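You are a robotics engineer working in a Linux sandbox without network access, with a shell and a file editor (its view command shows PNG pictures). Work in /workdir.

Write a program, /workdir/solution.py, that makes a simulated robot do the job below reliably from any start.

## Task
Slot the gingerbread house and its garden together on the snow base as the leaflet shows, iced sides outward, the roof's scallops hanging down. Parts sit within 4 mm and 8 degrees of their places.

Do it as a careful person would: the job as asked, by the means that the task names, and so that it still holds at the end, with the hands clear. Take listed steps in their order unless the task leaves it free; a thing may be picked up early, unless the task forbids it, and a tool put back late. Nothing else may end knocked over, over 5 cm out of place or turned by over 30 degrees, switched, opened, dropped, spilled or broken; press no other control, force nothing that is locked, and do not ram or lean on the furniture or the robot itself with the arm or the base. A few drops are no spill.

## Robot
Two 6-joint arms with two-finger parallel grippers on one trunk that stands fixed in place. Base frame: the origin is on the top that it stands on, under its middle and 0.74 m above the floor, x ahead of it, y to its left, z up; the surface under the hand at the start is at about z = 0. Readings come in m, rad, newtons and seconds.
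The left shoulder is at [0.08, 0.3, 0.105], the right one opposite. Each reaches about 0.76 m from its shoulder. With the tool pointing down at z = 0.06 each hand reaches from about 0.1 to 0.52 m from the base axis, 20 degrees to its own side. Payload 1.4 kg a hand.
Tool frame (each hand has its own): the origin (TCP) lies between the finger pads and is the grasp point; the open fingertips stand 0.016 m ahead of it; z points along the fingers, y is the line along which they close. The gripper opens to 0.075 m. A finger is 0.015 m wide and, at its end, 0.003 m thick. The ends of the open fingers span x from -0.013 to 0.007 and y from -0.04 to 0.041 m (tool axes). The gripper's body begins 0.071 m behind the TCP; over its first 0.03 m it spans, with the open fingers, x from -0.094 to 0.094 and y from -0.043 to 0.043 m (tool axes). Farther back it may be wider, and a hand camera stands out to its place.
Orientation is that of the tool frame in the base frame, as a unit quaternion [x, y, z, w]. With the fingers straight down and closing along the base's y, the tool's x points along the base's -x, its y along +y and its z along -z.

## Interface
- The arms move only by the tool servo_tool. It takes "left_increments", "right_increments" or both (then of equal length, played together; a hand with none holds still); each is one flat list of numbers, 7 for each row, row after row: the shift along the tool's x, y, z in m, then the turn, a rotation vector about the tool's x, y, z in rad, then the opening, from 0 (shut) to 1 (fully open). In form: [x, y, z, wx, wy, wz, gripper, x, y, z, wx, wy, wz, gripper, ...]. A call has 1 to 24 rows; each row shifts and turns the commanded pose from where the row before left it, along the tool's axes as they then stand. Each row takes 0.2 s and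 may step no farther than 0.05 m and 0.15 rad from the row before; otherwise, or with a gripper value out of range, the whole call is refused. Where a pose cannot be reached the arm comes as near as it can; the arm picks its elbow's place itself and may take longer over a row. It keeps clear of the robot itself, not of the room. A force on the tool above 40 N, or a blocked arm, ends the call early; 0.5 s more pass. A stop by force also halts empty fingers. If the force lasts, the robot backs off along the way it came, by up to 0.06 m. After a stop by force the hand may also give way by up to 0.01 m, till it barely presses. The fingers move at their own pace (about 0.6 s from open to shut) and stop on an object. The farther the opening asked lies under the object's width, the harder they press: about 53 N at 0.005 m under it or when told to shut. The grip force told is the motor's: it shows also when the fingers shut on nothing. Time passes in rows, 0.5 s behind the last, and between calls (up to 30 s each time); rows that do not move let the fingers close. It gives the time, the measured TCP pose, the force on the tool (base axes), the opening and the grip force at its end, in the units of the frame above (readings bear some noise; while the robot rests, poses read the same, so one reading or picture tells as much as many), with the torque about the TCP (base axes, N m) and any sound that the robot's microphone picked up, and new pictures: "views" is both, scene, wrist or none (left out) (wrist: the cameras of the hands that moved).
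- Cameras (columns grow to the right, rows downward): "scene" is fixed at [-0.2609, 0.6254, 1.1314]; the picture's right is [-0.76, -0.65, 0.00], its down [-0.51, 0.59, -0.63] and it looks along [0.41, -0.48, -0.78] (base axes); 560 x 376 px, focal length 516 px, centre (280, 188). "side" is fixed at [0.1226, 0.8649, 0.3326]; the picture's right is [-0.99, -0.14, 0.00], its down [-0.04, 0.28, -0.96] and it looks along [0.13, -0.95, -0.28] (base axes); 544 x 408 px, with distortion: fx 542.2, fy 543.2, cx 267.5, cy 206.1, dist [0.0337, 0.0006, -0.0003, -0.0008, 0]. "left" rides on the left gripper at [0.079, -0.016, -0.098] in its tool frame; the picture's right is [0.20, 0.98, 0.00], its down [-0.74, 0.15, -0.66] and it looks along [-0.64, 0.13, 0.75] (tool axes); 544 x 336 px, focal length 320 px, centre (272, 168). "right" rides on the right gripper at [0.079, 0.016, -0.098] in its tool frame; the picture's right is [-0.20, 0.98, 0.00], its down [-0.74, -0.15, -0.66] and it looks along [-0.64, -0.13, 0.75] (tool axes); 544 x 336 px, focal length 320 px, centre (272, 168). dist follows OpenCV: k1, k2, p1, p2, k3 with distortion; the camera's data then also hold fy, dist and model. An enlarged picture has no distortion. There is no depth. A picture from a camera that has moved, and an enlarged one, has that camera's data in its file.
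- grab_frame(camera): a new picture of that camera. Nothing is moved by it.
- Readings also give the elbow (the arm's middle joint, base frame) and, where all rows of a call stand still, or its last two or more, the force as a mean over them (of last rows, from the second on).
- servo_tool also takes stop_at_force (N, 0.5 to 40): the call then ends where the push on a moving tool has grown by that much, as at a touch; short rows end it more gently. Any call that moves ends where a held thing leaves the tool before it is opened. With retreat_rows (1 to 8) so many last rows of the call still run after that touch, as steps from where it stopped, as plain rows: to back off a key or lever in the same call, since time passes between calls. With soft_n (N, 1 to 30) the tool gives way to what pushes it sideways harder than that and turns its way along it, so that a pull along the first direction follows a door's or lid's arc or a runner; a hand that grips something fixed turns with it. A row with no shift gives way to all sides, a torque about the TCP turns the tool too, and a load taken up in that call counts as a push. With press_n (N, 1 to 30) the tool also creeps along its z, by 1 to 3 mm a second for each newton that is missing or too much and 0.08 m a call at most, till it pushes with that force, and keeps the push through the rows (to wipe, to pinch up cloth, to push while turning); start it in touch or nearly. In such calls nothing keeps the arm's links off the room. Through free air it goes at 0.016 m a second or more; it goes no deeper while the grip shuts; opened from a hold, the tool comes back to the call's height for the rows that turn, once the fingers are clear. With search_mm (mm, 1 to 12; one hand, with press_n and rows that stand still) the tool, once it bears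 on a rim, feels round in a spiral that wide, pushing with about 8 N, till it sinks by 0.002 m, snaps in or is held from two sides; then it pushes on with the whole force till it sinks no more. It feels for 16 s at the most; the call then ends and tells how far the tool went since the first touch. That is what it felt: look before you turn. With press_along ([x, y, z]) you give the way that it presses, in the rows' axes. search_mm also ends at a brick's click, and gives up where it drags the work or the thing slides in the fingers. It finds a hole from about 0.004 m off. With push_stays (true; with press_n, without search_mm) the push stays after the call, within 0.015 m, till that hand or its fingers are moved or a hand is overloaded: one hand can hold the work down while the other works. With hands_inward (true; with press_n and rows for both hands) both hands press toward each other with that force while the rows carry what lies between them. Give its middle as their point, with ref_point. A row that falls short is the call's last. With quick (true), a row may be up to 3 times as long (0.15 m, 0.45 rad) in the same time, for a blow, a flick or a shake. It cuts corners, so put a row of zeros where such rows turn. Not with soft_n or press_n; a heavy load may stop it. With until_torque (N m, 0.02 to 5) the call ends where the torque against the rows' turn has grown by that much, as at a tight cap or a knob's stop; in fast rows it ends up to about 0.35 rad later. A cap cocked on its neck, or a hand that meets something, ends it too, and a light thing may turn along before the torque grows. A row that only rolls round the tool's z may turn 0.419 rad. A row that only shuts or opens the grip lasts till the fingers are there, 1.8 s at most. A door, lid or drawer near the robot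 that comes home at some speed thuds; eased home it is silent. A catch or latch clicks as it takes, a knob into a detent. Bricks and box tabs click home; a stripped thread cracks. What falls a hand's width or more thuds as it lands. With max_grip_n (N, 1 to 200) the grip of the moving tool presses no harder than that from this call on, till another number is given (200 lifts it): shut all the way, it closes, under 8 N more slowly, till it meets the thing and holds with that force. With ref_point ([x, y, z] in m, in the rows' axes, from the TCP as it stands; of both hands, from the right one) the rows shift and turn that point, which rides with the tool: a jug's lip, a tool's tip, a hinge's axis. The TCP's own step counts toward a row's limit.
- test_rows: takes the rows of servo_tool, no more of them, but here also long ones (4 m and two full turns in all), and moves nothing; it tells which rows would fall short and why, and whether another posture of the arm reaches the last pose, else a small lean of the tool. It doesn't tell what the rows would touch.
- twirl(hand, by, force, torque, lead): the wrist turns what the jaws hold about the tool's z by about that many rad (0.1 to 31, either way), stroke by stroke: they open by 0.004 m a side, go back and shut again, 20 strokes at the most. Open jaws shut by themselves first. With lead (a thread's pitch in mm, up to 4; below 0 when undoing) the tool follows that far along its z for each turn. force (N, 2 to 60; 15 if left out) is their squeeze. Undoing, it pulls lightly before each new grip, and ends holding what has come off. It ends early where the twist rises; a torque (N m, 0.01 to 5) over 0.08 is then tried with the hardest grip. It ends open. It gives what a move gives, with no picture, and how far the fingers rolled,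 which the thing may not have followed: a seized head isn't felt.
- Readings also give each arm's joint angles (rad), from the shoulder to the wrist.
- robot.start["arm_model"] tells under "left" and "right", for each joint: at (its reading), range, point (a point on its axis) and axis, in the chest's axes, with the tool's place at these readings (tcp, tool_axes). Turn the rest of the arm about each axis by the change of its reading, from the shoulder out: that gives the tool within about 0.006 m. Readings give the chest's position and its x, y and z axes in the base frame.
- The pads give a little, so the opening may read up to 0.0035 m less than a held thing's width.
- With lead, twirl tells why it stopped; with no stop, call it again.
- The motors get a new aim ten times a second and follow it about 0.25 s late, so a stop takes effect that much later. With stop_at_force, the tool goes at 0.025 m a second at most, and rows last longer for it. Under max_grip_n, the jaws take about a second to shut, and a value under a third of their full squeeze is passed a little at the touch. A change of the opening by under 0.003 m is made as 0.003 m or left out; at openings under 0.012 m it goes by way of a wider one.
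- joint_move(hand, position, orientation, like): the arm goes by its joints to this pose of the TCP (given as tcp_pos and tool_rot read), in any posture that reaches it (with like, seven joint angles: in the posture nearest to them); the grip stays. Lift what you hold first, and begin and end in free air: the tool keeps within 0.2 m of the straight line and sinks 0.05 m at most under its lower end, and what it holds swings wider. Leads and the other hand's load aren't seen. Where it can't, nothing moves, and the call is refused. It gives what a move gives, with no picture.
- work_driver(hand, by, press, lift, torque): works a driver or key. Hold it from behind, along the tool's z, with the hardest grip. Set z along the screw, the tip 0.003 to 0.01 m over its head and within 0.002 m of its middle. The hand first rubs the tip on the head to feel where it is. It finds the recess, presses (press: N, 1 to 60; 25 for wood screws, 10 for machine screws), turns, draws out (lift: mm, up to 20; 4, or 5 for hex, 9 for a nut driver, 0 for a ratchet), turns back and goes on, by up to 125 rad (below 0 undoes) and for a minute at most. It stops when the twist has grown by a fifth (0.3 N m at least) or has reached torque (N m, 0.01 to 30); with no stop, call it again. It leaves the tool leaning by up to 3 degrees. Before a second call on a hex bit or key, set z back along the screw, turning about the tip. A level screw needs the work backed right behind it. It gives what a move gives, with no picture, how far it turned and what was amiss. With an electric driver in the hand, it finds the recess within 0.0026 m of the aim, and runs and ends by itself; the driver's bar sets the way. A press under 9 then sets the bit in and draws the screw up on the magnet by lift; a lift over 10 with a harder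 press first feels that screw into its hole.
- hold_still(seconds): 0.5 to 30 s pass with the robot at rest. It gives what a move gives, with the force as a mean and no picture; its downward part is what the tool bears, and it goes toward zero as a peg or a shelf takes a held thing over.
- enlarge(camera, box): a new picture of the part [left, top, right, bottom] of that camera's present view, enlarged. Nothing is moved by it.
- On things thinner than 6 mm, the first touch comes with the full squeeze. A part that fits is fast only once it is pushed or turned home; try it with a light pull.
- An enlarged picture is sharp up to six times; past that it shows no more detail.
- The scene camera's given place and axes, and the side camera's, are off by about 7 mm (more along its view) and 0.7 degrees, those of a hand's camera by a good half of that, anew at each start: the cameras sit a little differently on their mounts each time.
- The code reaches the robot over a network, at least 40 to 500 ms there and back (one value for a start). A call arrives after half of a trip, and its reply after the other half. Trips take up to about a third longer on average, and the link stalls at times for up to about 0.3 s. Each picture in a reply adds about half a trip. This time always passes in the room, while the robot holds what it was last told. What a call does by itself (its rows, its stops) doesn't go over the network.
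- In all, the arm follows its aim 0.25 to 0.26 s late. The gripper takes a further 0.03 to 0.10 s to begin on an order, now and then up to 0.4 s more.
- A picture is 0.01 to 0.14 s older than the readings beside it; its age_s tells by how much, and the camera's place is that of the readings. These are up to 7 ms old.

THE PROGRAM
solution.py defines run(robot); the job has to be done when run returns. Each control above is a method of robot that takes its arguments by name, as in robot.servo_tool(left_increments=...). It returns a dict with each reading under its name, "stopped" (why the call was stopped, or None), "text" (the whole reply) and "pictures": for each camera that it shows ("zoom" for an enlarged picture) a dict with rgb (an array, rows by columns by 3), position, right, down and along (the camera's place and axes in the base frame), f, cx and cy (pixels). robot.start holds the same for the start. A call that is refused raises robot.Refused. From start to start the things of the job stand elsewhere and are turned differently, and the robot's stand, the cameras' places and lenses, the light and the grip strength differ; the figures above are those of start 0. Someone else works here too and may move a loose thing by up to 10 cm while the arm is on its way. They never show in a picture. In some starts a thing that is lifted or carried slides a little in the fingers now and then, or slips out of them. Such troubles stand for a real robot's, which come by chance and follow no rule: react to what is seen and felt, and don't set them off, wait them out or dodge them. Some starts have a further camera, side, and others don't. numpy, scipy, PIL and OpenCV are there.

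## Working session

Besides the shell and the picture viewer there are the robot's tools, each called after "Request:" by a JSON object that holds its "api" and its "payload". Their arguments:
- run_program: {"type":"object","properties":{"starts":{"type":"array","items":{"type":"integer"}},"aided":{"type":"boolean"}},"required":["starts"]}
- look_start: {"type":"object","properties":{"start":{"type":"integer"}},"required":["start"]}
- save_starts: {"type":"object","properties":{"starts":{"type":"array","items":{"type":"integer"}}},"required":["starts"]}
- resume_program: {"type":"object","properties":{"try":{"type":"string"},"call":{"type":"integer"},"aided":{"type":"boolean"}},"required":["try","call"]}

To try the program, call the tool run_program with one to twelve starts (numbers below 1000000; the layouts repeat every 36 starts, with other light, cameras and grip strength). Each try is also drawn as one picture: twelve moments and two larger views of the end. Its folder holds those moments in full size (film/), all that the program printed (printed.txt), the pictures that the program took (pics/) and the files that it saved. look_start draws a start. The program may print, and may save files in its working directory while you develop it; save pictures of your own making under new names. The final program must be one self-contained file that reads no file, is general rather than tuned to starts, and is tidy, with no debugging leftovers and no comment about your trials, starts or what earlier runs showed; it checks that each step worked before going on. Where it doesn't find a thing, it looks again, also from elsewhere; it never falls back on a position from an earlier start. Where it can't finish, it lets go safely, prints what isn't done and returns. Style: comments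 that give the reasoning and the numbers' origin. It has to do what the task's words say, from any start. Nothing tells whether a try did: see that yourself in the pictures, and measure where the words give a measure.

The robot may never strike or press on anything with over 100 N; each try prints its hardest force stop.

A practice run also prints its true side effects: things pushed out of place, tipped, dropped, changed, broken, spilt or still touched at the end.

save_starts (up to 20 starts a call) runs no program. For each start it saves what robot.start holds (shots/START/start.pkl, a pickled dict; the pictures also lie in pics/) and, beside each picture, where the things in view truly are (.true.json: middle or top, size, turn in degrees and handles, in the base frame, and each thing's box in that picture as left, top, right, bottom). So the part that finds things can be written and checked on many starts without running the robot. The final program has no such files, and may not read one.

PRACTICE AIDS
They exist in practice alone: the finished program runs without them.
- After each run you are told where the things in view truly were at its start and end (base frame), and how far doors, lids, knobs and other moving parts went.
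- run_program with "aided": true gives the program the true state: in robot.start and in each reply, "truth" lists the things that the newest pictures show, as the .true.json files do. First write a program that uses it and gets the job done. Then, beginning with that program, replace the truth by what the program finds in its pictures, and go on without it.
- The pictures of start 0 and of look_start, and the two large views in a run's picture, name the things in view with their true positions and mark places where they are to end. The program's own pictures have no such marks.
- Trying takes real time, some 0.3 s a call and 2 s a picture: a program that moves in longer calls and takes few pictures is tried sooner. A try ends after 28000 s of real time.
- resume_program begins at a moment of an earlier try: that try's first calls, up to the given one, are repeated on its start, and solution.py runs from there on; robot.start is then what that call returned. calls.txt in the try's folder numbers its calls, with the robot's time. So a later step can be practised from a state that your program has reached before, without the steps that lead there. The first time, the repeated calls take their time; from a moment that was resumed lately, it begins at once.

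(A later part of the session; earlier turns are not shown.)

```bash
cd /workdir; cat dev/model.py dev/arm.py
```

```text
from vision import *
#--
# ---------------------------------------------------------------------------------------------------------------
# The kit. Sizes are in mm, measured in enlarged pictures. The kit's frame has z = 0 on the table, x toward the
# leaflet and y to the left. A flat part's frame has its origin in the middle of its foot, z up, the icing toward -x.
# ---------------------------------------------------------------------------------------------------------------
FRONT = np.array([[0, 0, -1.0], [-1, 0, 0], [0, 1, 0]])  # (right, up, out of the iced side) in a part's frame
HOUSE_X, HOUSE_Y, SNOW_Z, SLOT_Z, MAT_Z, RACK_Z = 395, 25, 27, 17, 9, 12
SLOPE, LUG, SHOULDER = 114.8, 62.1, 106.3  # a gable's slope is |u| + v = SLOPE, from the lug up to the shoulder


def at(x, y, z, yaw=0.0):
    return shift(np.array([x, y, z]) / 1000) @ turn(2, np.radians(yaw))


def plate(outline, *piping, colour='icing'):
    shape = Shape().prism([outline], -3.5, 3.5, 'ginger', FRONT)
    for points in piping:
        shape.line(np.array(points, float), 3.9, 2.0, colour, FRONT)
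    return shape.done()


def gable(*piping):
    half = [(40.7, 0), (40.7, 32), (49.3, 32), (49.3, 0), (65, 0), (65, 45.3), (73.6, 54), (68.6, 59), (LUG, SLOPE - LUG),
            (SLOPE - SHOULDER, SHOULDER), (5, SHOULDER), (5, 115.5), (2.5, 118)]
    wave = np.array([(9, 101), (14, 93.5), (20, 90), (25, 82.5), (30.5, 79.5), (35.5, 72), (41, 69), (46.5, 60.5), (52, 57.5)])
    return plate(mirrored(half), wave, wave * (-1, 1), *piping)


def ridge_strip():
    shape = Shape().prism([rect(-75, 75, -18, 18)] + [rect(x - 4.5, x + 4.5, -5.8, 5.8) for x in (-52, 52)], 0, 8, 'ginger')
    for x in (-31, 31):
        shape.prism([circle(x, 0, 12.3, 16), circle(x, 0, 9.7, 16)], 8, 14, 'icing')
    return shape.prism([rect(-13.5, 13.5, -13.5, 13.5), rect(-10.7, 10.7, -10.7, 10.7)], 8, 14, 'icing').done()


def snow_base():
    slots = [(x, HOUSE_Y + side * y, a, b) for side in (-1, 1)
             for x, y, a, b in ((HOUSE_X, 45, 70.8, 4.25), (288, 72, 4.25, 10.8), (238, 60, 4.25, 30.8), (302, 26, 5.75, 5.75))]
    holes = [circle(x, y, a) if a == b else rect(x - a, x + a, y - b, y + b) for x, y, a, b in slots]
    shape = Shape().prism([rect(220, 480, -85, 135)] + holes, MAT_Z, SNOW_Z, 'snow', inside='hollow')
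    for x, y, a, b in slots:
        shape.face(np.c_[rect(x - a, x + a, y - b, y + b), np.full(4, SLOT_Z)], 'hollow')
        rim = rect(x - a - 2.5, x + a + 2.5, y - b - 2.5, y + b + 2.5)
        shape.line(np.vstack([rim, rim[:1]]), SNOW_Z + 0.1, 1.5, 'rim')
    for k in range(5):
        shape.patch(circle(236 + 21 * k, HOUSE_Y - 4 * (-1) ** k, 8, 16), SNOW_Z + 0.1, 'dot')
    return shape.done()


# Racks: middle, half length, half length of the slot.
RACKS = ([(x, 250, 84, 76.7) for x in (240, 310, 390, 465)] + [(x, -200, 84, 76.7) for x in (400, 475)]
         + [(320, y, 38, 11.8) for y in (-155, -240)] + [(240, y, 38, 31.7) for y in (-155, -245)])


def board():
    shape = Shape().box(210, 490, -395, 445, 0, 8, 'wood').box(214, 486, -391, 441, 8, MAT_Z, 'mat')
    for x, y, length, slot in RACKS:
        hole = rect(x - 4.3, x + 4.3, y - slot, y + slot)
        shape.prism([rect(x - 12, x + 12, y - length, y + length), hole], MAT_Z, 21, 'wood')
        shape.face(np.c_[hole, np.full(4, RACK_Z)], 'wood')
    shape.prism([rect(367, 473, -359, -331)] + [circle(x, -345, 5.75) for x in (385, 455)], MAT_Z, 27, 'wood')
    for x in (260, 340):
        shape.box(x - 5, x + 5, 367, 417, MAT_Z, 19, 'wood')
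    return shape.done()


SHAPES = dict(
    wall=plate(mirrored([(70, 0), (70, 70), (58.3, 70), (56.3, 68), (56.3, 40), (47.7, 40), (47.7, 68), (45.7, 70)]),
               *[[(u + d, 26), (u + d, 50)] for u in (-22, 22) for d in (-11, 0, 11)],
               *[[(u - 11, v), (u + 11, v)] for u in (-22, 22) for v in (26, 38, 50)]),
    door=gable(np.vstack([[(16, 2)], circle(0, 36.4, 16, 9, 0, np.pi), [(-16, 2)]])),
    window=gable(circle(0, 50.5, 16, 17, 0, 2 * np.pi), [(-16, 50.5), (16, 50.5)], [(0, 34.5), (0, 66.5)]),
    roof=plate(rect(-75, 75, 0, 66), *[circle(u, 63.2 - 13.5 * row, 9.2, 5, np.pi, 2 * np.pi) for row in range(4)
                                       for u in np.arange(-54 - 9 * (row % 2), 64, 18)]),
    tree=plate(mirrored([(10, 0), (10, 17), (27, 17), (12, 37), (21, 37), (7, 55), (13.5, 55), (0, 76)]),
               [(0, 69), (-7, 58), (7, 49), (-14, 40), (12, 30), (-19, 20)], colour='green'),
    man=plate(mirrored([(10, 0), (10, 12), (16, 13), (18, 19), (11, 31), (11, 37), (22, 36), (25, 41), (22, 46), (5.5, 49),
                        *circle(0, 59, 10, 6, -0.9, np.pi / 2).round(2)]), [(-19, 36), (-19, 44)], [(19, 36), (19, 44)]),
    fence=plate(mirrored([(30, 0), (30, 30), (24, 36), (18, 30), (12, 36), (6, 30), (0, 36)]),
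                *[[(u, 14), (u, 32)] for u in range(-24, 25, 12)]),
    ridge=ridge_strip(),
    stick=Shape().lathe([(5, 0), (5, 56), (3, 60)], 'icing').done(),
    gumdrop=Shape().lathe([(9, 0), (9, 12), (7, 18), (3.5, 21)], 'red').done(),
    chimney=Shape().box(-10, 10, -10, 10, 0, 33, 'cocoa').box(-10, 10, -10, 10, 33, 36, 'icing').done(),
    base=snow_base(), board=board())

RACKED = [('wall', at(240, 250, RACK_Z)), ('wall', at(310, 250, RACK_Z)), ('roof', at(390, 250, RACK_Z)),
          ('roof', at(465, 250, RACK_Z)), ('door', at(400, -200, RACK_Z)), ('window', at(475, -200, RACK_Z)),
          ('tree', at(320, -155, RACK_Z)), ('man', at(320, -240, RACK_Z)), ('fence', at(240, -155, RACK_Z)),
          ('fence', at(240, -245, RACK_Z)), ('ridge', at(300, 392, 19)), ('stick', at(385, -345, RACK_Z)),
          ('stick', at(455, -345, RACK_Z))]


def camera_mount(hand):
    """The hand camera's pose in the tool's frame, from the robot's data sheet."""
    s = SIDE[hand]
    axes = np.array([(0.2 * s, 0.98, 0), (-0.74, 0.15 * s, -0.66), (-0.64, 0.13 * s, 0.75)]).T
    return pose(Rot.from_matrix(axes).as_matrix(), (0.079, -0.016 * s, -0.098))


# A finger is a wedge, fitted to its outline in the hand camera. Rows: z, x from, x to, y from, y to (tool's frame).
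FINGER = np.array([(-54, -78, 6.5, 3.2, 25.3), (-45, -61.4, 6.5, 2.9, 21.1), (-30, -45, 6.6, 1.8, 14.5), (-16, -32.1, 6.8, 0.8, 8.2),
                   (-4, -21, 6.6, 0, 5.6), (6, -11.9, 6.8, -0.3, 3.7), (14, -4, 6.6, -0.3, 2.3), (16, -3.5, 5.3, 0.3, 1.9)])


def finger(side):
    rings = [np.array([(x1, y0, z), (x1, y1, z), (x0, min(y0 + 3, y1), z), (x0, y0, z)])[::side] * (1, side, 1)
             for z, x0, x1, y0, y1 in FINGER]
    return Shape().loft(rings, 'finger', -1).box(-97, 7, *sorted((side * 3.2, side * 26)), -70, -54, 'unknown', False).done()


FINGERS = {side: finger(side) for side in (1, -1)}

# What the arms must keep off: table, back wall, right wall, its foam panel, the cabinet, and the room that the leaflet
# may take (it leans back by 23 degrees or more and stands up to 50 mm to either side).
ROOM = (Shape().box(-200, 900, -700, 900, -100, 0, 'table').box(725, 900, -700, 900, 0, 900, 'table')
        .box(-200, 900, -700, -545, 0, 900, 'table').box(290, 900, 580, 900, 0, 205, 'table')
        .prism([[(515, 0), (760, 0), (760, 290), (638, 290)]], -310, 240, 'paper', np.array([[1, 0, 0], [0, 0, -1], [0, 1, 0]])).done())
# The camera pole, in the robot's frame.
POLE = (Shape().box(-45, 45, -45, 45, 0, 70, 'unknown')
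        .prism([[(-25, 0), (25, 0), (-42, 500), (-92, 500)]], -25, 25, 'unknown', np.array([[1, 0, 0], [0, 0, -1], [0, 1, 0]])).done())
from model import *
#--
# ---------------------------------------------------------------------------------------------------------------
# The robot's body, as balls (x, y, z, radius in mm) that were sized from its outline in pictures.
# ---------------------------------------------------------------------------------------------------------------
LINK_BALLS = np.array([(0, 0, 0, -60, 55), (0, 10, 0, 0, 55)] + [(1, 0, 0, z, 45) for z in (50, 105, 160, 215)]
                      + [(2, 0, 0, 0, 58), (2, 45, 0, 50, 52)] + [(2, x, 0, 60, 42) for x in (100, 150, 200)]
                      + [(3, 0, 0, 0, 48), (3, 35, 0, -30, 45), (3, 68, 0, -74, 44), (4, 0, 0, 0, 44)])


def gripper_balls(hand, opening):
    """The gripper in the tool's frame. The fingers are points on their skin, no farther apart than a part is thick."""
    balls = [(x, y, -83, 25) for x in (-78, -45, -12) for y in (-23, 0, 23)] + [(-44, 0, -135, 36), (-82, 0, -106, 19)]
    balls += [(89, -18 * SIDE[hand], -107, 25)] + [(x, -0.2 * x * SIDE[hand], x / 5 - 130, 14) for x in (0, 20, 40, 60)]
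    for z in (16, 11, 5, -2, -10, -19, -29, -40, -52, -64):
        x0, x1, y0, y1 = (np.interp(z, FINGER[:, 0], FINGER[:, k]) for k in range(1, 5))
        for x in np.linspace(x0, x1, int((x1 - x0) / 13) + 2):
            for y in (y0, np.interp(x, (x0, x1), (0.6 * y1, y1))):
                balls += [(x, side * (y + opening * 500), z, 0) for side in (1, -1)]
    return np.array(balls, float) / 1000


def gripper_shape(opening, margin=0.0):
    """What the gripper hides in a picture."""
    shape = Shape().box(-97, 10, -50, 50, -100, -64, 'unknown').box(-75, -13, -31, 31, -165, -100, 'unknown')
    for side, finger_shape in FINGERS.items():
        for quad in finger_shape.quads:
            shape.face(quad * 1000 + (0, side * opening * 500, 0), 'unknown')
    return shape.done()


LINK_SHAPES = {1: Shape().box(-35, 35, -38, 38, -40, 290, 'unknown').done(),
               2: Shape().box(-40, 250, -35, 35, 0, 95, 'unknown').done(),
               3: Shape().box(-38, 90, -38, 38, -105, 38, 'unknown').done(),
               6: Shape().box(82, 108, -30, 30, -130, -104, 'unknown').box(-15, 85, -18, 18, -135, -115, 'unknown').done()}


class Stopped(Exception):
    """A move or a step did not go as planned."""


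class Arm:
    """Moves one arm by its joints and knows where its tool truly is.

    The readings miss the true pose by several degrees. Offsets of the joints, their flex under the arm's weight, their
    play, and offsets of the base and the tool explain that to about 0.4 mm; every picture refines these numbers."""

    # A joint comes to rest this far (rad) short of its command, give or take 0.003.
    FRICTION = np.array([8, 15, 17, 14, 10, 10.5]) / 1000
    PLAY = 0.003
    # Rows: joint offset (rad), flex (rad per N m), play (rad), base and tool (m, rad).
    GUESS = np.array([[0] * 6, [0, 0.7, 0, 6, 15, 0], [-3, -0.6, -0.4, -0.6, -1, -0.7], [0] * 6, [0] * 6]) / 1000
    DOUBT = np.array([[20, 25, 25, 50, 50, 35], [0, 1, 1, 5, 12, 0], [1, 0.5, 0.5, 0.5, 0.8, 0.8],
                      [12, 12, 5, 15, 15, 15], [1, 1, 1, 6, 6, 6]]) / 1000
    SCATTER = np.diag([0.0004] * 3 + [0.0016] * 3) ** 2
    # Link, mass (kg) and its place: rough figures, since flex is learnt per N m of them.
    MASSES = ((1, 1.3, (0, 0, 0.132)), (2, 1.0, (0.12, 0, 0.05)), (3, 0.85, (0, 0, -0.06)), (5, 0.75, (-0.005, 0, -0.07)))

    def __init__(self, robot, hand):
        self.robot, self.hand, self.stand = robot, hand, np.eye(4)
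        self.errors, self.covariance = self.GUESS.copy(), np.diag(self.DOUBT.ravel() ** 2)
        self.eye, self.lens = camera_mount(hand), robot.start['pictures'][hand]
        self.heading, self.play = np.zeros(6), np.zeros(6)
        self.grip, self.held, self.q = 1.0, None, None
        self.read(robot.start)
        self.command = self.measured
        self.body = Thing(hand, gripper_shape(self.opening), self.tool(), rough=True)

    def read(self, reply):
        """The joint angles are told in steps of 0.1 degrees; the places of tool and elbow (0.1 mm) refine them."""
        hand = self.hand
        q = np.delete(reply[hand + '_joint angles'], 2)
        self.measured = pose(Rot.from_quat(reply[hand + '_tool_rot']).as_matrix(), reply[hand + '_tcp_pos'])
        frames = links(hand, q)
        axes, origins = joint_axes(hand, frames), frames[:, :3, 3]
        J = np.vstack([np.cross(axes, origins[6] - origins[:6]).T * 8, axes.T,
                       np.cross(axes, origins[2] - origins[:6]).T * (8, 8, 0, 0, 0, 0), np.eye(6)])
        miss = np.r_[(self.measured[:3, 3] - origins[6]) * 8, twist(self.measured @ inv(frames[6]))[3:],
                     (reply[hand + '_elbow'] - origins[2]) * 8, np.zeros(6)]
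        q = q + np.linalg.lstsq(J, miss, rcond=None)[0]
        if self.q is not None:
            self.play = np.clip(self.play + (q - self.q) / self.PLAY, -1, 1)
        self.q, self.opening, self.force = q, reply[hand + '_opening'], np.array(reply[hand + '_wrist_force'])

    def weight_torques(self, q):
        frames = links(self.hand, q)
        axes, torques = joint_axes(self.hand, frames), np.zeros(6)
        for link, mass, place in self.MASSES:
            lever = move(frames[link], place) - frames[:link + 1, :3, 3]
            torques[:link + 1] += 9.81 * mass * (axes[:link + 1, 1] * lever[:, 0] - axes[:link + 1, 0] * lever[:, 1])
        return torques

    def frames(self, q):
        """The true frames of joints and tool in the kit's frame, good enough for planning."""
        offset, flex, play, base, tool = self.errors
        frames = self.stand @ screw(base) @ links(self.hand, q + offset + flex * self.weight_torques(self.q))
        frames[..., 6, :, :] = frames[..., 6, :, :] @ screw(tool)
        return frames

    def tool(self, errors=None):
        """The tool's true pose now."""
        offset, flex, play, base, tool = self.errors if errors is None else errors
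        true = self.q + offset + flex * self.weight_torques(self.q) + play * self.play
        return self.stand @ screw(base) @ links(self.hand, true)[6] @ screw(tool)

    def joints(self, T):
        """The readings at which the tool is truly at T, leaving the play aside."""
        offset, flex, play, base, tool = self.errors
        q = inverse_kinematics(self.hand, inv(self.stand @ screw(base)) @ T @ inv(screw(tool))) - offset
        return q - flex * self.weight_torques(q if q.ndim == 1 and np.isfinite(q).all() else self.q)

    def doubt(self):
        """The covariance of the tool's pose, and how that pose depends on the errors."""
        back = inv(self.tool())
        H = np.array([twist(back @ self.tool(self.errors + step.reshape(5, 6))) for step in np.eye(30) * 1e-5]).T / 1e-5
        return H @ self.covariance @ H.T + self.SCATTER, H

    def learn(self, T, covariance):
        """Takes in the tool's pose as a fit found it, which began from tool() and doubt()."""
        before, H = self.doubt()
        gain = self.covariance @ H.T @ np.linalg.inv(before)
        self.errors = self.errors + (gain @ twist(inv(self.tool()) @ T)).reshape(5, 6)
        self.covariance = self.covariance - gain @ (before - covariance) @ gain.T

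    def balls(self, q, opening):
        """Middles and radii of the balls that make up the arm at these joint angles."""
        frames, gripper = self.frames(q), gripper_balls(self.hand, opening)
        frame = frames[..., LINK_BALLS[:, 0], :, :]
        arm = (frame[..., :3, :3] @ LINK_BALLS[:, 1:4, None])[..., 0] / 1000 + frame[..., :3, 3]
        return np.concatenate([arm, move(frames[..., 6, :, :], gripper[:, :3])], -2), np.r_[LINK_BALLS[:, 4] / 1000, gripper[:, 3]]

    def send(self, commands, **options):
        """Plays commanded joint angles, one a row. The robot rounds increments to 4 places, so that is done here too."""
        rows = []
        for q in commands:
            target = links(self.hand, np.clip(q, LOW + 0.01, HIGH - 0.01))[6]
            step = twist(inv(self.command) @ target)
            for T in between(self.command, target, int(max(np.linalg.norm(step[:3]) / 0.048, np.linalg.norm(step[3:]) / 0.145)) + 1):
                row = twist(inv(self.command) @ T).round(4)
                self.command = self.command @ screw(row)
                rows.append([*map(float, row), float(self.grip)])
        for k in range(0, len(rows), 24):
            reply = self.robot.servo_tool(**{self.hand + '_increments': sum(rows[k:k + 24], [])}, **options)
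            self.read(reply)
            if reply['stopped'] or 'out of reach' in reply['text']:
                self.command = self.measured
                raise Stopped(reply['stopped'] or 'out of reach')
        return reply

    def follow(self, path, **options):
        """Leads the joints along a path, each command ahead of its joint by the friction."""
        commands, last = [], self.q
        for q in path:
            self.heading = np.where(np.abs(q - last) > 0.0003, np.sign(q - last), self.heading)
            self.play = np.clip(self.play + (q - last) / self.PLAY, -1, 1)
            commands.append(q + self.FRICTION * self.heading)
            last = q
        self.q = last
        return self.send(commands, **options)

    def slide(self, T, step=0.004, **options):
        """Moves the tool on a straight line, by about `step` a row."""
        way = twist(inv(self.tool()) @ T)
        count = int(max(np.linalg.norm(way[:3]), 0.15 * np.linalg.norm(way[3:])) / step) + 1
        return self.trace(between(self.tool(), T, count), **options)

    def trace(self, poses, **options):
        path = np.array([self.joints(T) for T in poses])
        if slack(path).min() < 0:
            raise Stopped('out of reach')
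        way = np.diff(np.vstack([self.q + self.errors[2] * self.play, path]), axis=0)
        play, steps = self.play, []
        for q, step in zip(path, way):
            play = np.where(np.abs(step) > 0.0015, np.sign(step), play)
            steps.append(q - self.errors[2] * play)
        return self.follow(steps, **options)

    def settle(self, T, point, within=0.001, tries=6):
        """Nudges the joints till `point` (in the tool's frame) and the tool's axes are where T puts them.
        A joint that is right is left slack; one that sticks gets a little more each time."""
        extra = np.zeros(6)
        for k in range(tries + 1):
            miss = twist(inv(self.tool() @ shift(point)) @ T @ shift(point))
            error = self.joints(T) - self.q - self.errors[2] * self.play
            if k == tries or (np.linalg.norm(miss[:3]) < within and np.linalg.norm(miss[3:]) < 8 * within):
                return miss
            way = np.sign(error) * (np.abs(error) > 0.0012)
            before = self.q
            self.send([self.q + (error - self.errors[2] * (way - self.play) + way * (self.FRICTION - 0.001 + extra)) * np.abs(way)])
            extra = np.where((way * (self.q - before) < 0.6 * np.abs(error)) & (way != 0), extra + 0.002, 0)

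    def relax(self, **options):
        return self.send([self.q], **options)

    def open_to(self, width, **options):
        self.grip = min(1.0, width / 0.075)
        return self.send([self.q] * 3, **options)
```

```bash
cd /workdir; cat dev/plan.py dev/cell.py dev/dbg.py dev/build.py dev/x.py
```

```text
from arm import *
from scipy.sparse.csgraph import dijkstra
from scipy.spatial.distance import cdist
#--
# ---------------------------------------------------------------------------------------------------------------
# Planning: clearances, routes and grasps.
# ---------------------------------------------------------------------------------------------------------------
LEVERS = np.array([0.42, 0.42, 0.38, 0.28, 0.22, 0.13])  # about how far (m) the hand's outermost bits go per rad
SKINS = {kind: SHAPES[kind].skin() for kind in SHAPES if kind not in ('base', 'board')}


class Balls:
    """An arm that stands still, as an obstacle for the other."""

    def __init__(self, middles, radii):
        self.middles, self.radii = middles, radii
        self.corners = np.vstack([middles - radii[:, None], middles + radii[:, None]])

    def distance(self, points, within):
        result = np.full(len(points), np.inf)
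        large = self.radii > 0.02
        for group in (large, ~large):
            middles, radii = self.middles[group], self.radii[group]
            rows = (np.maximum(middles.min(0) - points, points - middles.max(0)).max(1) < within + radii.max()).nonzero()[0]
            for chunk in np.array_split(rows, len(rows) // 20000 + 1):
                result[chunk] = np.minimum(result[chunk], (cdist(points[chunk], middles) - radii).min(1, initial=np.inf))
        return result


def gaps(points, radii, things, most=0.02):
    """The least gap, up to `most`, between the things and each set of balls (the last two axes of `points`)."""
    flat, radii = points.reshape(-1, 3), np.broadcast_to(radii, points.shape[:-1]).ravel()
    within, gap = radii + most, np.full(len(flat), float(most))
    lows, highs = (flat - within[:, None]).T.copy(), (flat + within[:, None]).T.copy()
    for thing in things:
        box = move(thing.T, thing.shape.corners)
        near = ((lows < box.max(0)[:, None]) & (highs > box.min(0)[:, None])).all(0).nonzero()[0]
        if len(near):
            gap[near] = np.minimum(gap[near], thing.shape.distance(move(inv(thing.T), flat[near]), within[near]) - radii[near])
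    return gap.reshape(points.shape[:-1]).min(-1)


def clearance(arm, q, opening, things, load=None, most=0.02):
    """The least gap for each row of joint angles. `load`: points in the tool's frame that ride along."""
    if not len(q):
        return np.zeros(0)
    points, radii = arm.balls(q, opening)
    if load is not None:
        points, radii = np.concatenate([points, move(arm.frames(q)[:, 6], load)], 1), np.r_[radii, np.zeros(len(load))]
    # The first five balls are the arm's own foot and upper arm, which the hand may swing into.
    hand = np.r_[len(LINK_BALLS):len(LINK_BALLS) + 16, len(LINK_BALLS) + 16:len(radii):5]
    own = np.linalg.norm(points[:, hand, None] - points[:, None, :5], axis=3) - radii[hand, None] - radii[:5]
    return np.minimum(gaps(points[:, 2:], radii[2:], things, most), own.min((1, 2)))


def span(a, b):
    return np.linalg.norm((b - a) * LEVERS, axis=-1)


def route(arm, goal, things, load, margin=0.012):
    """Corners of a short free way in joint space, or None. Edges of a random map are tested only when they are wanted."""
    def gap(q):
        return clearance(arm, q, arm.opening, things, load)
    random = np.random.default_rng(0)
    ends = np.array([arm.q, goal])
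    end_gaps = gap(ends)
    for count in (0, 150, 600):
        nodes = ends[0] + random.uniform(-0.1, 1.1, (count, 1)) * (ends[1] - ends[0])
        nodes = nodes + random.standard_normal((count, 6)) * random.uniform(0.02, 0.16, (count, 1)) / np.maximum(LEVERS, 0.25)
        nodes = nodes[slack(nodes) > 0.06]
        nodes = np.vstack([ends, nodes[gap(nodes) > margin]])
        cost = span(nodes[:, None], nodes) + 0.03
        free = np.zeros(cost.shape, bool)
        for _ in range(150):
            length, previous = dijkstra(cost, indices=0, return_predecessors=True)
            if np.isinf(length[1]):
                break
            way = [1]
            while way[0]:
                way.insert(0, previous[way[0]])
            for i, j in zip(way, way[1:]):
                if not free[i, j]:
                    q = np.linspace(nodes[i], nodes[j], int(cost[i, j] / 0.009))
                    # An end may be tighter than the margin; the way has to widen from there.
                    wanted = np.minimum(margin, (end_gaps - 0.001 + 0.1 * span(q[:, None], ends)).min(1))
                    if (gap(q) < wanted).any():
                        cost[i, j] = cost[j, i] = np.inf
                        break
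                    free[i, j] = free[j, i] = True
            else:
                return nodes[way]
    return None


class Grasps:
    """All ways to hold a kind of part. `poses[k, c]` is the tool in the part's frame for grasp c, turned by the part's
    k-th symmetry. `cost` favours a grip over the part's middle, where a push from below doesn't swivel it."""

    def __init__(self, kind):
        shape = SHAPES[kind]
        self.symmetries = turn(2, np.arange(0, 2 * np.pi - 0.01, 2 * np.pi / dict(stick=24, gumdrop=24, chimney=4, ridge=2).get(kind, 1)))
        across_x, across_z = turn(2, np.pi / 2), turn(0, np.pi / 2)
        # A pinch: its middle (mm), a turn that brings y to its direction, its width, how far (mm) ahead of the TCP, a cost.
        if kind == 'stick':
            pinches = [((0, 0, z), np.eye(4), 10, ahead, abs(z - 42) / 60) for z in (26, 34, 42, 50) for ahead in (6, 12)]
        elif kind == 'gumdrop':
            pinches = [((0, 0, z), np.eye(4), 18, ahead, 0.0) for z in (9, 12) for ahead in (9, 13)]
        elif kind == 'chimney':
            pinches = [((0, 0, z), np.eye(4), 20, ahead, 0.0) for z in (14, 20, 26) for ahead in (7, 12)]
        elif kind == 'ridge':
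            pinches = [((x, 0, 4), np.eye(4), 36, ahead, abs(x) / 40 + (ahead > 9) / 3) for x in range(-60, 61, 10) for ahead in (8, 13)]
            pinches += [((x, y, 4), across_z, 8, 11, 2 + abs(x) / 40) for x in (-67, 67) for y in (-10, 0, 10)]
        else:
            grid = np.stack(np.meshgrid(np.arange(-66, 67, 6), np.arange(6, 118, 6)), -1).reshape(-1, 2)
            inside = -outside(shape.solids[0][0] * 1000, grid)
            pinches = [((0, -u, v), across_x, 7, 7, abs(u) / 30 + max(0, 9 - deep) / 4)
                       for (u, v), deep in zip(grid, inside) if deep > 4.9]
        rolls = (turn(1, np.radians(np.arange(0, 360, 15)))[:, None] @ turn(2, np.array([0, np.pi]))).reshape(-1, 4, 4)
        poses = np.concatenate([shift(np.array(p) / 1000) @ axis @ rolls @ shift(0, 0, -ahead / 1000) for p, axis, _, ahead, _ in pinches])
        width, ahead, cost = (np.repeat([pinch[k] for pinch in pinches], len(rolls)) for k in (2, 3, 4))
        # How far the part reaches back between the fingers: the hand has to back off that much to come free.
        back = -move(inv(poses), SKINS[kind])
        depth = np.where((back[..., 0] > -0.012) & (back[..., 0] < 0.03 + np.maximum(back[..., 2], 0)), back[..., 2], -1).max(1)
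        keep = depth < 0.05
        self.poses, self.width, self.depth = self.symmetries[:, None] @ poses[keep], width[keep] / 1000, depth[keep]
        self.cost = cost[keep] + np.maximum(self.depth - 0.015, 0) * 25
        self.opening = np.minimum(self.width + 0.014, 0.075)


def grasp_costs(arm, grasps, T, rise, things, chosen=None):
    """What it costs this arm to take or leave a part at T with each grasp (inf: it can't). The part is to go straight
    up by `rise`, and the open hand straight back."""
    tools = T @ grasps.poses
    ways = np.stack([tools, tools @ shift(np.outer(grasps.depth + 0.026, (0, 0, -1))), shift(0, 0, rise) @ tools], -3)
    q = arm.joints(ways)
    room = slack(q).min(-1)
    cost = np.where(room > 0.05, 8 * np.maximum(0.2 - room, 0) + 0.4 * (1 + tools[..., 2, 2]), np.inf)
    if chosen is not None:
        cost[:, ~chosen] = np.inf
    for opening in np.unique(grasps.opening):
        for step in (q[..., 0, :], q[..., 1, :], (q[..., 0, :] + q[..., 1, :]) / 2, q[..., 2, :]):
            rows = np.isfinite(cost) & (grasps.opening == opening)
            gap = clearance(arm, step[rows], opening, things, most=0.008)
            cost[rows] += np.where(gap > 0.001, (0.008 - gap) ** 2 * 30000, np.inf)
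    return cost
from plan import *
#--
# ---------------------------------------------------------------------------------------------------------------
# The work cell: where everything is, how that is seen, and how the arms get about.
# ---------------------------------------------------------------------------------------------------------------
FIXED_CAMERA_DOUBT = [0.006, 0.006, 0.012, 0.01, 0.01, 0.01]  # the data sheet's 7 mm and 0.7 degrees
HAND_CAMERA_DOUBT = [0.003, 0.003, 0.007, 0.005, 0.005, 0.005]


class Cell:
    def __init__(self, robot):
        self.robot = robot
        self.arms = {hand: Arm(robot, hand) for hand in SIDE}
        self.kit = [Thing(kind, SHAPES[kind]) for kind in ('base', 'board')]
        self.parts = [Thing(kind, SHAPES[kind], T) for kind, T in RACKED]
        self.stand = Thing('stand', POLE, rough=True)
        self.cameras = {}

    def other(self, arm):
        return next(a for a in self.arms.values() if a is not arm)

    def scenery(self):
        """All that a camera may see, with the arms and what they hold where they are now."""
        things = self.kit + self.parts + [self.stand]
        for arm in self.arms.values():
            arm.body.T, arm.body.shape = arm.tool(), gripper_shape(arm.opening)
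            frames = arm.frames(arm.q)
            things += [arm.body] + [Thing('link', shape, frames[k], rough=True) for k, shape in LINK_SHAPES.items()]
            if arm.held:
                arm.held.T = arm.body.T @ arm.seat
        return things

    def obstacles(self, arm, *spared):
        self.scenery()
        other = self.other(arm)
        return (self.kit + [part for part in self.parts if part is not arm.held and part not in spared]
                + [self.stand, Thing('room', ROOM), Thing('arm', Balls(*other.balls(other.q, other.opening)))])

    def locate(self, pictures):
        """Finds the robot's place in the kit's frame with the fixed cameras: the model's colours are tried at a grid
        of places and turns, and the best of them are refined by their edges."""
        pictures = {name: pictures[name] for name in ('scene', 'side') if name in pictures}
        x, y, yaw = (a.ravel() for a in np.meshgrid(*[np.arange(-0.2, 0.201, 0.0125)] * 2, np.radians(np.arange(-20, 21, 4))))
        middle = np.array([0.35, 0.025, 0])
        places = shift(middle + np.c_[x, y, 0 * x]) @ turn(2, yaw) @ shift(-middle)
        view = View(pictures['scene'], Thing('camera', None, camera_pose(pictures['scene'])))
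        caster = Caster(view, self.kit + self.parts)
        pixels = np.stack(np.meshgrid(*(np.arange(-20.0, n + 20, 3) for n in view.size)), -1).reshape(-1, 2)
        faces, depth = caster.cast(pixels)
        chosen = np.random.default_rng(0).permutation(np.nonzero(faces >= 0)[0])[:600]
        points = view.T[:3, 3] + view.rays(pixels[chosen]) * depth[chosen, None]
        model = Probes.emphasise(caster.colours[faces[chosen]])
        model -= model.mean(0)
        scores = []
        for chunk in np.array_split(places, 12):
            seen = Probes.emphasise(view.sample(view.project(move(chunk, points))[0], 2.0))
            seen -= seen.mean(1, keepdims=True)
            scores.append((seen * model).sum((1, 2)) / np.sqrt((seen ** 2).sum((1, 2)) + 1))
        scores, results = np.concatenate(scores), []
        for _ in range(4):
            best = scores.argmax()
            scores[np.hypot(x - x[best], y - y[best]) < 0.03] = -np.inf
            self.stand_at(inv(places[best]))
            cameras = {name: Thing(name, None, self.stand.T @ camera_pose(picture)) for name, picture in pictures.items()}
            ties = [Tie(self.stand, None, self.stand.T, [0.012, 0.012, 0.0005, 0.0005, 0.0005, 0.035], self.stand.T @ shift(middle))]
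            ties += [Tie(cameras[name], self.stand, camera_pose(picture), FIXED_CAMERA_DOUBT) for name, picture in pictures.items()]
            things = self.scenery()
            fit = Fit([(View(picture, cameras[name]), things) for name, picture in pictures.items()],
                      [self.stand, *cameras.values()], ties).run()
            results.append((fit.support()[1], self.stand.T, cameras))
            if results[-1][0] > 0.5:
                break
        support, T, self.cameras = max(results, key=lambda result: result[0])
        self.stand_at(T)
        return support

    def stand_at(self, T):
        self.stand.T = T
        for arm in self.arms.values():
            arm.stand = T

    def picture(self, hand, points=None):
        """A hand camera's picture, enlarged (four times at most) to hold just these points."""
        arm = self.arms[hand]
        whole = View(arm.lens, arm.body, arm.eye)
        if points is not None:
            px = whole.project(points)[0]
            size = whole.size * np.clip(((np.ptp(px, axis=0) + 24) / whole.size).max(), 0.25, 1)
            corner = np.clip((px.min(0) + px.max(0) - size) / 2, 0, whole.size - size)
            if size[0] < 0.85 * whole.size[0]:
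                box = [int(v) for v in (*corner, *(corner + size))]
                return View(self.robot.enlarge(camera=hand, box=box)['pictures']['zoom'], arm.body, arm.eye)
        return View(self.robot.grab_frame(camera=hand)['pictures'][hand], arm.body, arm.eye)

    def fit(self, views, ties=(), slip=0.002, touching=None):
        """Fits the tools, what they hold and the things in `ties` to the views. A held part may have slid by `slip`
        between the pads. An arm that is `touching` something bends, so nothing is learnt about it then."""
        things, ties = self.scenery(), list(ties)
        arms = [arm for arm in self.arms.values() if arm.held or any(view.mount is arm.body for view in views)]
        for arm in arms:
            ties.append(Tie(arm.body, None, arm.body.T, arm.doubt()[0] + (arm is touching) * 16 * arm.SCATTER))
            if arm.held:
                ties.append(Tie(arm.held, arm.body, arm.seat, [slip, 0.0006, slip, 0.015, 20 * slip, 0.015], inv(arm.seat)))
        fit = Fit([(view, things) for view in views], [tie.thing for tie in ties], ties).run()
        for arm in arms:
            if arm.held and fit.support(arm.held)[1] > 0.4:
                arm.seat = inv(arm.body.T) @ arm.held.T
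            if arm is not touching and any(view.mount is arm.body and fit.support(view=view)[1] > 0.45 for view in views):
                arm.learn(arm.body.T, fit.spread(arm.body))
        return fit

    def find_eye(self, arm, pictures):
        """Finds how the hand camera sits on its mount from the outline of the open fingers."""
        camera = Thing('camera', None, camera_mount(arm.hand))
        fingers = [Thing('finger', shape, shift(0, side * arm.opening / 2, 0)) for side, shape in FINGERS.items()]
        fit = Fit([(View(picture, camera), fingers) for picture in pictures], [camera], [Tie(camera, None, camera.T, HAND_CAMERA_DOUBT)])
        arm.eye = fit.run().free[0].T
        return fit

    def travel(self, arm, goal, margin=0.012):
        """Takes the arm to these joint angles on a free way. It slows at corners, which it would cut otherwise."""
        load = move(arm.seat, SKINS[arm.held.name]) if arm.held else None
        way = route(arm, goal, self.obstacles(arm), load, margin)
        if way is None:
            raise Stopped('no free way')
        path = []
        for a, b in zip(way, way[1:]):
            share = np.linspace(0, np.pi, int(span(a, b) / 0.02) + 4)[1:]
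            path.append(a + np.outer((1 - np.cos(share)) / 2, b - a))
        arm.follow(np.vstack(path))

    def vantages(self, arm, points, facing, blockers=(), distance=(0.2, 0.42), things=None):
        """Joint angles from which the hand camera sees the points, the best first. `facing`: the side to see them from.
        `blockers`: sets of balls where the other arm is going to be."""
        random, count = np.random.default_rng(0), 6000
        target = points.mean(0)
        toward = random.standard_normal((count, 3)) * 0.7 + facing
        toward /= np.linalg.norm(toward, axis=1)[:, None]
        far = random.uniform(*distance, count)
        right = np.cross(toward, random.standard_normal((count, 3)))
        right /= np.linalg.norm(right, axis=1)[:, None]
        cameras = shift(target + toward * far[:, None])
        cameras[:, :3, :3] = np.stack([right, np.cross(right, toward), -toward], -1)
        # The fingers fill the picture's lower half, so the target goes into the upper one.
        q = arm.joints(cameras @ turn(0, -0.24) @ inv(arm.eye))
        cost = 3 * (1 - toward @ facing / np.linalg.norm(facing)) + 3 * far + 0.7 * span(q, arm.q)
        order = np.argsort(np.where((slack(q) > 0.12) & (toward[:, 2] > 0.1), cost, np.inf))[:(slack(q) > 0.12).sum()][:400]
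        things = (self.obstacles(arm) if things is None else things) + [Thing('arm', balls) for balls in blockers]
        order = order[clearance(arm, q[order], arm.opening, things, most=0.03) > 0.025]
        # Rays end a little short of the points, which lie on things.
        rays = cameras[order, None, :3, 3] - points
        length = np.linalg.norm(rays, axis=2, keepdims=True)
        steps = np.r_[0.012:0.1:0.004, 0.1:0.3:0.012][:, None]
        along = points[:, None] + (rays / length)[:, :, None] * np.minimum(steps, length[..., None] - 0.02)
        hidden = (gaps(along, np.zeros(1), things, most=0.003) < 0.002).mean(1) if len(order) else 0
        return q[order[np.argsort(cost[order] + 4 * hidden)]]

    def watch(self, arm, *args, **options):
        for q in self.vantages(arm, *args, **options)[:4]:
            try:
                return self.travel(arm, q, 0.02)
            except Stopped as reason:
                if str(reason) != 'no free way':
                    raise
        raise Stopped('no view')

    def wake(self):
        """Lifts the hands clear, then looks about from several sides to learn the hand cameras and the arms."""
        if self.locate(self.robot.start['pictures']) < 0.4:
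            raise Stopped('the kit is not in sight')
        for hand, arm in self.arms.items():
            pictures = [self.robot.start['pictures'][hand]]
            raised = inverse_kinematics(hand, shift(0, 0, 0.028) @ arm.measured)
            # The wrist can't point straight down much higher than this, so the hand tips outward as it rises on.
            tipped = inverse_kinematics(hand, shift(-0.02, 0, 0.1) @ about(arm.measured[:3, 3], turn(1, -0.45)) @ arm.measured)
            for q in (raised, tipped):
                arm.follow(np.linspace(arm.q, q, 8)[1:])
                pictures.append(self.robot.grab_frame(camera=hand)['pictures'][hand])
            self.find_eye(arm, pictures)
            self.fit([View(pictures[-1], arm.body, arm.eye)])
from cell import *
#--
import pickle,time,os,sys,traceback,copy
np.set_printoptions(precision=1,suppress=True,linewidth=220)
LOG=[];NF=[0];T0=time.time()
def say(*a):
    with open('log.txt','a') as f: print('[%d %.0f]'%(CALLS[0],time.time()-T0),*a,file=f)
CALLS=[0]
class Rec:
    def __init__(s,robot): s.r=robot;s.start=robot.start;s.Refused=robot.Refused;s.last=None
    def __getattr__(s,n):
        if n.startswith('__'): raise AttributeError(n)
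        def f(**k):
            CALLS[0]+=1
            r=getattr(s.r,n)(**k);s.last=r
            LOG.append((CALLS[0],n,k,{a:b for a,b in r.items() if a!='pictures'}))
            if r.get('stopped') or 'sound' in r['text'] or 'heard' in r['text']: say('REPLY',r.get('stopped'),[l for l in r['text'].splitlines() if 'sound' in l or 'heard' in l])
            return r
        return f
def overlay(fit,k=0,scale=1.5):
    p=fit.probes[k];v=p.view
    im=cv2.resize(np.ascontiguousarray(v.rgb[:,:,::-1]),None,fx=scale,fy=scale,interpolation=cv2.INTER_CUBIC)
    if len(p.px):
        at=p.linearise([])[0];found,score=p.peaks(at,1.0)
        good=(score>0.65)&(np.abs(found-at)<1.2)
        for q,g in zip(p.px+p.normal*at[:,None],good):
            cv2.circle(im,tuple(np.rint(((q+0.5)*scale-0.5)*16).astype(int)),14,(0,255,0) if g else (255,0,255),-1,cv2.LINE_AA,4)
    return im
def dump(obj,name):
    class P(pickle.Pickler):
        def persistent_id(s,o):
            if isinstance(o,Rec) or type(o).__name__=='FakeRobot': return 'robot'
            for k,v in NAMED.items():
                if o is v: return k
        def reducer_override(s,o):
            if type(o) is View: return (_mkview,({k:v for k,v in o.__dict__.items() if k not in('log','mount')},),{'mount':o.mount})
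            return NotImplemented
    with open(name,'wb') as f: P(f).dump(obj)
def _mkview(d):
    v=View.__new__(View);v.__dict__.update(d);v.log=np.log(v.rgb.astype(np.float32)+12);return v
NAMED={**{'S_'+k:v for k,v in SHAPES.items()},'POLE':POLE,'ROOM':ROOM,**{'L%d'%k:v for k,v in LINK_SHAPES.items()},**{'c_'+c.__name__:c for c in(Thing,View,Tie,Shape,Arm,Cell,Grasps,Balls)},'mk':_mkview}
def load(name,robot):
    class U(pickle.Unpickler):
        def persistent_load(s,k): return robot if k=='robot' else NAMED[k]
    with open(name,'rb') as f: return U(f).load()
_fit=Cell.fit
def fit_(self,views,*a,**k):
    NF[0]+=1;dump((self,views,a,k),'f%03d.pkl'%NF[0])
    self.scenery();before={arm.hand:arm.tool() for arm in self.arms.values()};seats={h:getattr(x,'seat',None) for h,x in self.arms.items()}
    t=time.time();f=_fit(self,views,*a,**k)
    s='fit %d %.1fs'%(NF[0],time.time()-t)
    for v in views: s+=' | %s f%.0f %d %.2f d%s'%(v.mount.name,v.f,*f.support(view=v),twist(inv(before[v.mount.name])@v.mount.T)*1e3 if v.mount.name in before else '')
    for th in f.free:
        if th.name in SHAPES: s+='\n      %s %d %.2f at %s sd %s'%(th.name,*f.support(th),show(th.T),np.sqrt(np.diag(f.spread(th)))*1e3)
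    for h,x in self.arms.items():
        if x.held: s+=' seat d%s'%(twist(x.seat@inv(seats[h]))*1e3)
    say(s)
    ims=[overlay(f,i) for i in range(len(views))];H=max(i.shape[0] for i in ims)
    cv2.imwrite('f%03d.jpg'%NF[0],np.hstack([np.pad(i,((0,H-i.shape[0]),(0,0),(0,0))) for i in ims]))
    return f
def show(T): return '%s %s'%(T[:3,3]*1e3,Rot.from_matrix(T[:3,:3]).as_euler('xyz',degrees=True))
def install(): Cell.fit=fit_
def checkpoint(obj,tag):
    dump((CALLS[0],obj),'c_%s.pkl'%tag);say('CHECKPOINT',tag,'call',CALLS[0])
def resume(path,robot):
    n,obj=load(path,robot);CALLS[0]=n;return obj
def guarded(main):
    def run(robot):
        install()
        try: main(Rec(robot))
        except Exception: say(traceback.format_exc());print(traceback.format_exc()[-600:])
        pickle.dump(LOG,open('calls.pkl','wb'))
    return run
import sys,re
mods=['kin','shape','vision','model','arm','plan','cell']+sys.argv[1:]
head='''import cv2
import numpy as np
from scipy.sparse.csgraph import dijkstra
from scipy.spatial.distance import cdist
from scipy.spatial.transform import Rotation as Rot
'''
out=head
for m in mods:
    s=open(f'/workdir/dev/{m}.py').read()
    out+='\n\n'+s.split('#--\n',1)[1].strip('\n')+'\n'
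open('/workdir/solution.py','w').write(out)
print(len(out.splitlines()),'lines')
from dbg import *
#--
def main(robot):
    cell=Cell(robot);cell.wake();L,R=cell.arms['left'],cell.arms['right']
    rng=np.random.default_rng(1);out=[]
    for A,T in ((L,at(395,70,130,0)@turn(1,-.15)@DOWN),(R,at(300,-50,130,90)@turn(1,.15)@DOWN)):
        cell.travel(A,A.joints(T));q0=A.q.copy();A.relax()
        for k in range(110):
            way=np.where(rng.random(6)<.5+(q0-A.q)/.04,1,-1)*(rng.random(6)<.75)
            d=rng.uniform(-.005,.012,6);q=A.q.copy();c=q+way*(A.FRICTION+d);mode=k%2
            A.send([c] if mode==0 else [q+way*(A.FRICTION-.005),q+way*(A.FRICTION+(d-.005)/2),c])
            out.append((A is R,mode,q,c,A.q.copy()))
        cell.travel(A,q0+np.array([-.6,0,0,0,0,0]))
    pickle.dump(out,open('o.pkl','wb'))
run=guarded(main)
```

```bash
cd /workdir; ls runs runs/030_start4 start0/pics; cat /tmp/pl.py; cat dev/sh.py; cat dev/t.py dev/tc.py; cat dev/v.py | head -60; tail -5 runs/030_start4/calls.txt
```

```text
runs:
002_start1
003_start0
005_start11
006_start11
007_start11
008_start11
008_start18
009_start11
010_start0
010_start11
011_start0
012_start0
013_start0
014_start0
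015_start0
016_start0
017_start0
018_start0
019_start0
020_start0
021_start0
022_start0
023_start11
023_start4
024_start11
024_start4
025_start0
026_start0
027_start4
028_start4
029_start4
030_start11
030_start4

runs/030_start4:
calls.pkl
calls.txt
f001.jpg
f001.pkl
f002.jpg
f002.pkl
film
film.png
log.txt
o.pkl
pics
printed.txt
solution.py

start0/pics:
000_left.json
000_left.png
000_right.json
000_right.png
000_scene.json
000_scene.png
000_side.json
000_side.png
import numpy as np,cv2
def plot(series,xr,yr,size=(700,520),step=(1,1)):
    im=np.full((size[1],size[0],3),255,np.uint8)
    f=lambda x,y:(int((x-xr[0])/(xr[1]-xr[0])*size[0]),int((yr[1]-y)/(yr[1]-yr[0])*size[1]))
    for x in np.arange(np.ceil(xr[0]),xr[1],step[0]): cv2.line(im,f(x,yr[0]),f(x,yr[1]),(220,220,220));cv2.putText(im,'%g'%x,f(x,yr[0]+.01*(yr[1]-yr[0])),0,.4,(0,0,0))
    for y in np.arange(np.ceil(yr[0]),yr[1],step[1]): cv2.line(im,f(xr[0],y),f(xr[1],y),(220,220,220));cv2.putText(im,'%g'%y,f(xr[0],y),0,.4,(0,0,0))
    for (X,Y),c in zip(series,[(255,0,0),(0,0,255),(0,150,0),(0,150,200),(150,0,150)]):
        for x,y in zip(X,Y): cv2.circle(im,f(x,y),2,c,-1)
    return im
import sys,cv2
from v import sheet
# usage: sh.py dir cols scale n1 n2 ...
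d=sys.argv[1]
ims=[]
for n in sys.argv[4:]:
    im=cv2.imread(f'{d}/f{int(n):03d}.jpg' if n.isdigit() else f'{d}/{n}');cv2.putText(im,n,(4,20),0,.7,(0,255,255),2);ims.append(im)
sheet(ims,int(sys.argv[2]),'/tmp/a.png',float(sys.argv[3]))
from cell import *
from v import *
import pickle,time
np.set_printoptions(precision=1,suppress=True,linewidth=200)
class R: pass
ims=[]
for s in [0,1,2,3,4,5,6,7,8,10,11,12,13,14,15,16,17,18,19,36,37,38,45]:
    r=R();r.start=pickle.load(open(f'../shots/{s}/start.pkl','rb'))
    t=time.time();c=Cell(r);sup=c.locate(r.start['pictures'])
    print(s,'%.2f'%sup,twist(c.stand.T)*1e3,[c.fit.support(view=p.view) for p in c.fit.probes],'%.1f'%(time.time()-t))
    ims.append(overlay(c.fit,0,1))
sheet(ims[:6],3,'/tmp/a.png')
import pickle,cv2,numpy as np,sys
o=pickle.load(open(sys.argv[1],'rb'))
def edges(p):
    im=p['rgb'].astype(np.float32)[20:60].mean(0)
    return im
def gap(p):
    im=np.log(p['rgb'].astype(np.float32)+10)
    r=[]
    for row in range(30,70,4):
        l=cv2.GaussianBlur(im[row-1:row+2].mean(0)[None],(0,0),1.5)[0];red=l[:,0]-l[:,2]
        d=np.diff(red)
        a=np.argmin(d[100:215])+100;b=np.argmax(d[340:450])+340
        r.append(b-a)
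    return np.mean(r)
for w0,w,lim,o0,o1,o2,dt,ps in o:
    g=np.array([gap(p) for p in ps]);print(w0,w,lim,o0,o1,o2,np.round((g-g[-1])/11.6+o2*1e3,1))
import cv2,numpy as np,pickle,sys
def sheet(ims,cols,path,scale=1):
    ims=[cv2.resize(i,None,fx=scale,fy=scale,interpolation=cv2.INTER_AREA if scale<1 else cv2.INTER_CUBIC) for i in ims]
    h=max(i.shape[0] for i in ims);w=max(i.shape[1] for i in ims)
    rows=(len(ims)+cols-1)//cols
    S=np.zeros((rows*h,cols*w,3),np.uint8)
    for k,i in enumerate(ims): S[k//cols*h:k//cols*h+i.shape[0],k%cols*w:k%cols*w+i.shape[1]]=i
    cv2.imwrite(path,S)
def lab(rgb,t):
    im=np.ascontiguousarray(rgb[:,:,::-1]);cv2.putText(im,str(t),(4,16),0,.55,(0,255,255),1,cv2.LINE_AA);return im
def overlay(fit,k=0,scale=2):
    p=fit.probes[k];v=p.view
    im=cv2.resize(np.ascontiguousarray(v.rgb[:,:,::-1]),None,fx=scale,fy=scale,interpolation=cv2.INTER_CUBIC)
    if len(p.px):
        at=p.linearise([])[0];found,score=p.peaks(at,1.0)
        good=(score>0.65)&(np.abs(found-at)<1.2)
        for q,g in zip(p.px+p.normal*at[:,None],good):
            cv2.circle(im,tuple(np.rint(((q+0.5)*scale-0.5)*16).astype(int)),16,(0,255,0) if g else (255,0,255),-1,cv2.LINE_AA,4)
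    return im
def rectify(view,origin,u,v,ur,vr,ppm=8,grid=10):
    """origin (m), axes; ranges in mm"""
    U,V=np.meshgrid(ur[0]+(np.arange(int((ur[1]-ur[0])*ppm))+.5)/ppm,vr[1]-(np.arange(int((vr[1]-vr[0])*ppm))+.5)/ppm)
    P=np.array(origin)+U[...,None]*np.array(u)/1000+V[...,None]*np.array(v)/1000
    px,z=view.project(P)
    im=cv2.remap(np.ascontiguousarray(view.rgb[:,:,::-1]),px.astype(np.float32),None,cv2.INTER_CUBIC)
    if grid:
        g=im.copy()
        for a in range(int(np.ceil(ur[0]/grid))*grid,int(ur[1])+1,grid):
            x=int((a-ur[0])*ppm);cv2.line(g,(x,0),(x,im.shape[0]),(255,255,0),1)
        for a in range(int(np.ceil(vr[0]/grid))*grid,int(vr[1])+1,grid):
            y=int((vr[1]-a)*ppm);cv2.line(g,(0,y),(im.shape[1],y),(255,255,0),1)
        im=cv2.addWeighted(im,.65,g,.35,0)
        for a in range(int(np.ceil(ur[0]/grid))*grid,int(ur[1])+1,grid): cv2.putText(im,str(a),(int((a-ur[0])*ppm)+2,12),0,.38,(0,255,255),1)
        for a in range(int(np.ceil(vr[0]/grid))*grid,int(vr[1])+1,grid): cv2.putText(im,str(a),(2,int((vr[1]-a)*ppm)-2),0,.38,(0,255,255),1)
    return im
def plot(series,title='',w=310,h=240,lines=False):
    im=np.full((h,w,3),255,np.uint8)
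    X=np.concatenate([s[0] for s in series]);Y=np.concatenate([s[1] for s in series])
    x0,x1,y0,y1=X.min(),X.max()+1e-9,Y.min(),Y.max()+1e-9
    def P(x,y): return (int(34+(x-x0)/(x1-x0)*(w-42)),int(h-18-(y-y0)/(y1-y0)*(h-36)))
    st=10**np.floor(np.log10((y1-y0)/2));st*=5 if (y1-y0)/st>12 else 1
    for y in np.arange(np.ceil(y0/st)*st,y1,st): cv2.line(im,P(x0,y),P(x1,y),(225,225,225));cv2.putText(im,'%.3g'%y,(0,P(x0,y)[1]+4),0,.33,(0,0,0))
    cv2.putText(im,'%.3g'%x0,(30,h-4),0,.33,(0,0,0));cv2.putText(im,'%.3g'%x1,(w-35,h-4),0,.33,(0,0,0));cv2.putText(im,title,(70,11),0,.4,(0,0,0))
    cols=[(0,0,255),(255,0,0),(0,170,255),(200,200,0),(0,140,0),(200,0,200)]
    for s,c in zip(series,cols):
        pts=[P(x,y) for x,y in zip(*s[:2])]
        for p in pts: cv2.circle(im,p,2,c,-1)
        if lines and len(pts)>1: cv2.polylines(im,[np.array(pts)],False,c)
    return im
231 265.3 s servo_tool
232 266.6 s servo_tool
233 267.5 s servo_tool
234 268.8 s servo_tool
235 272.4 s servo_tool
```

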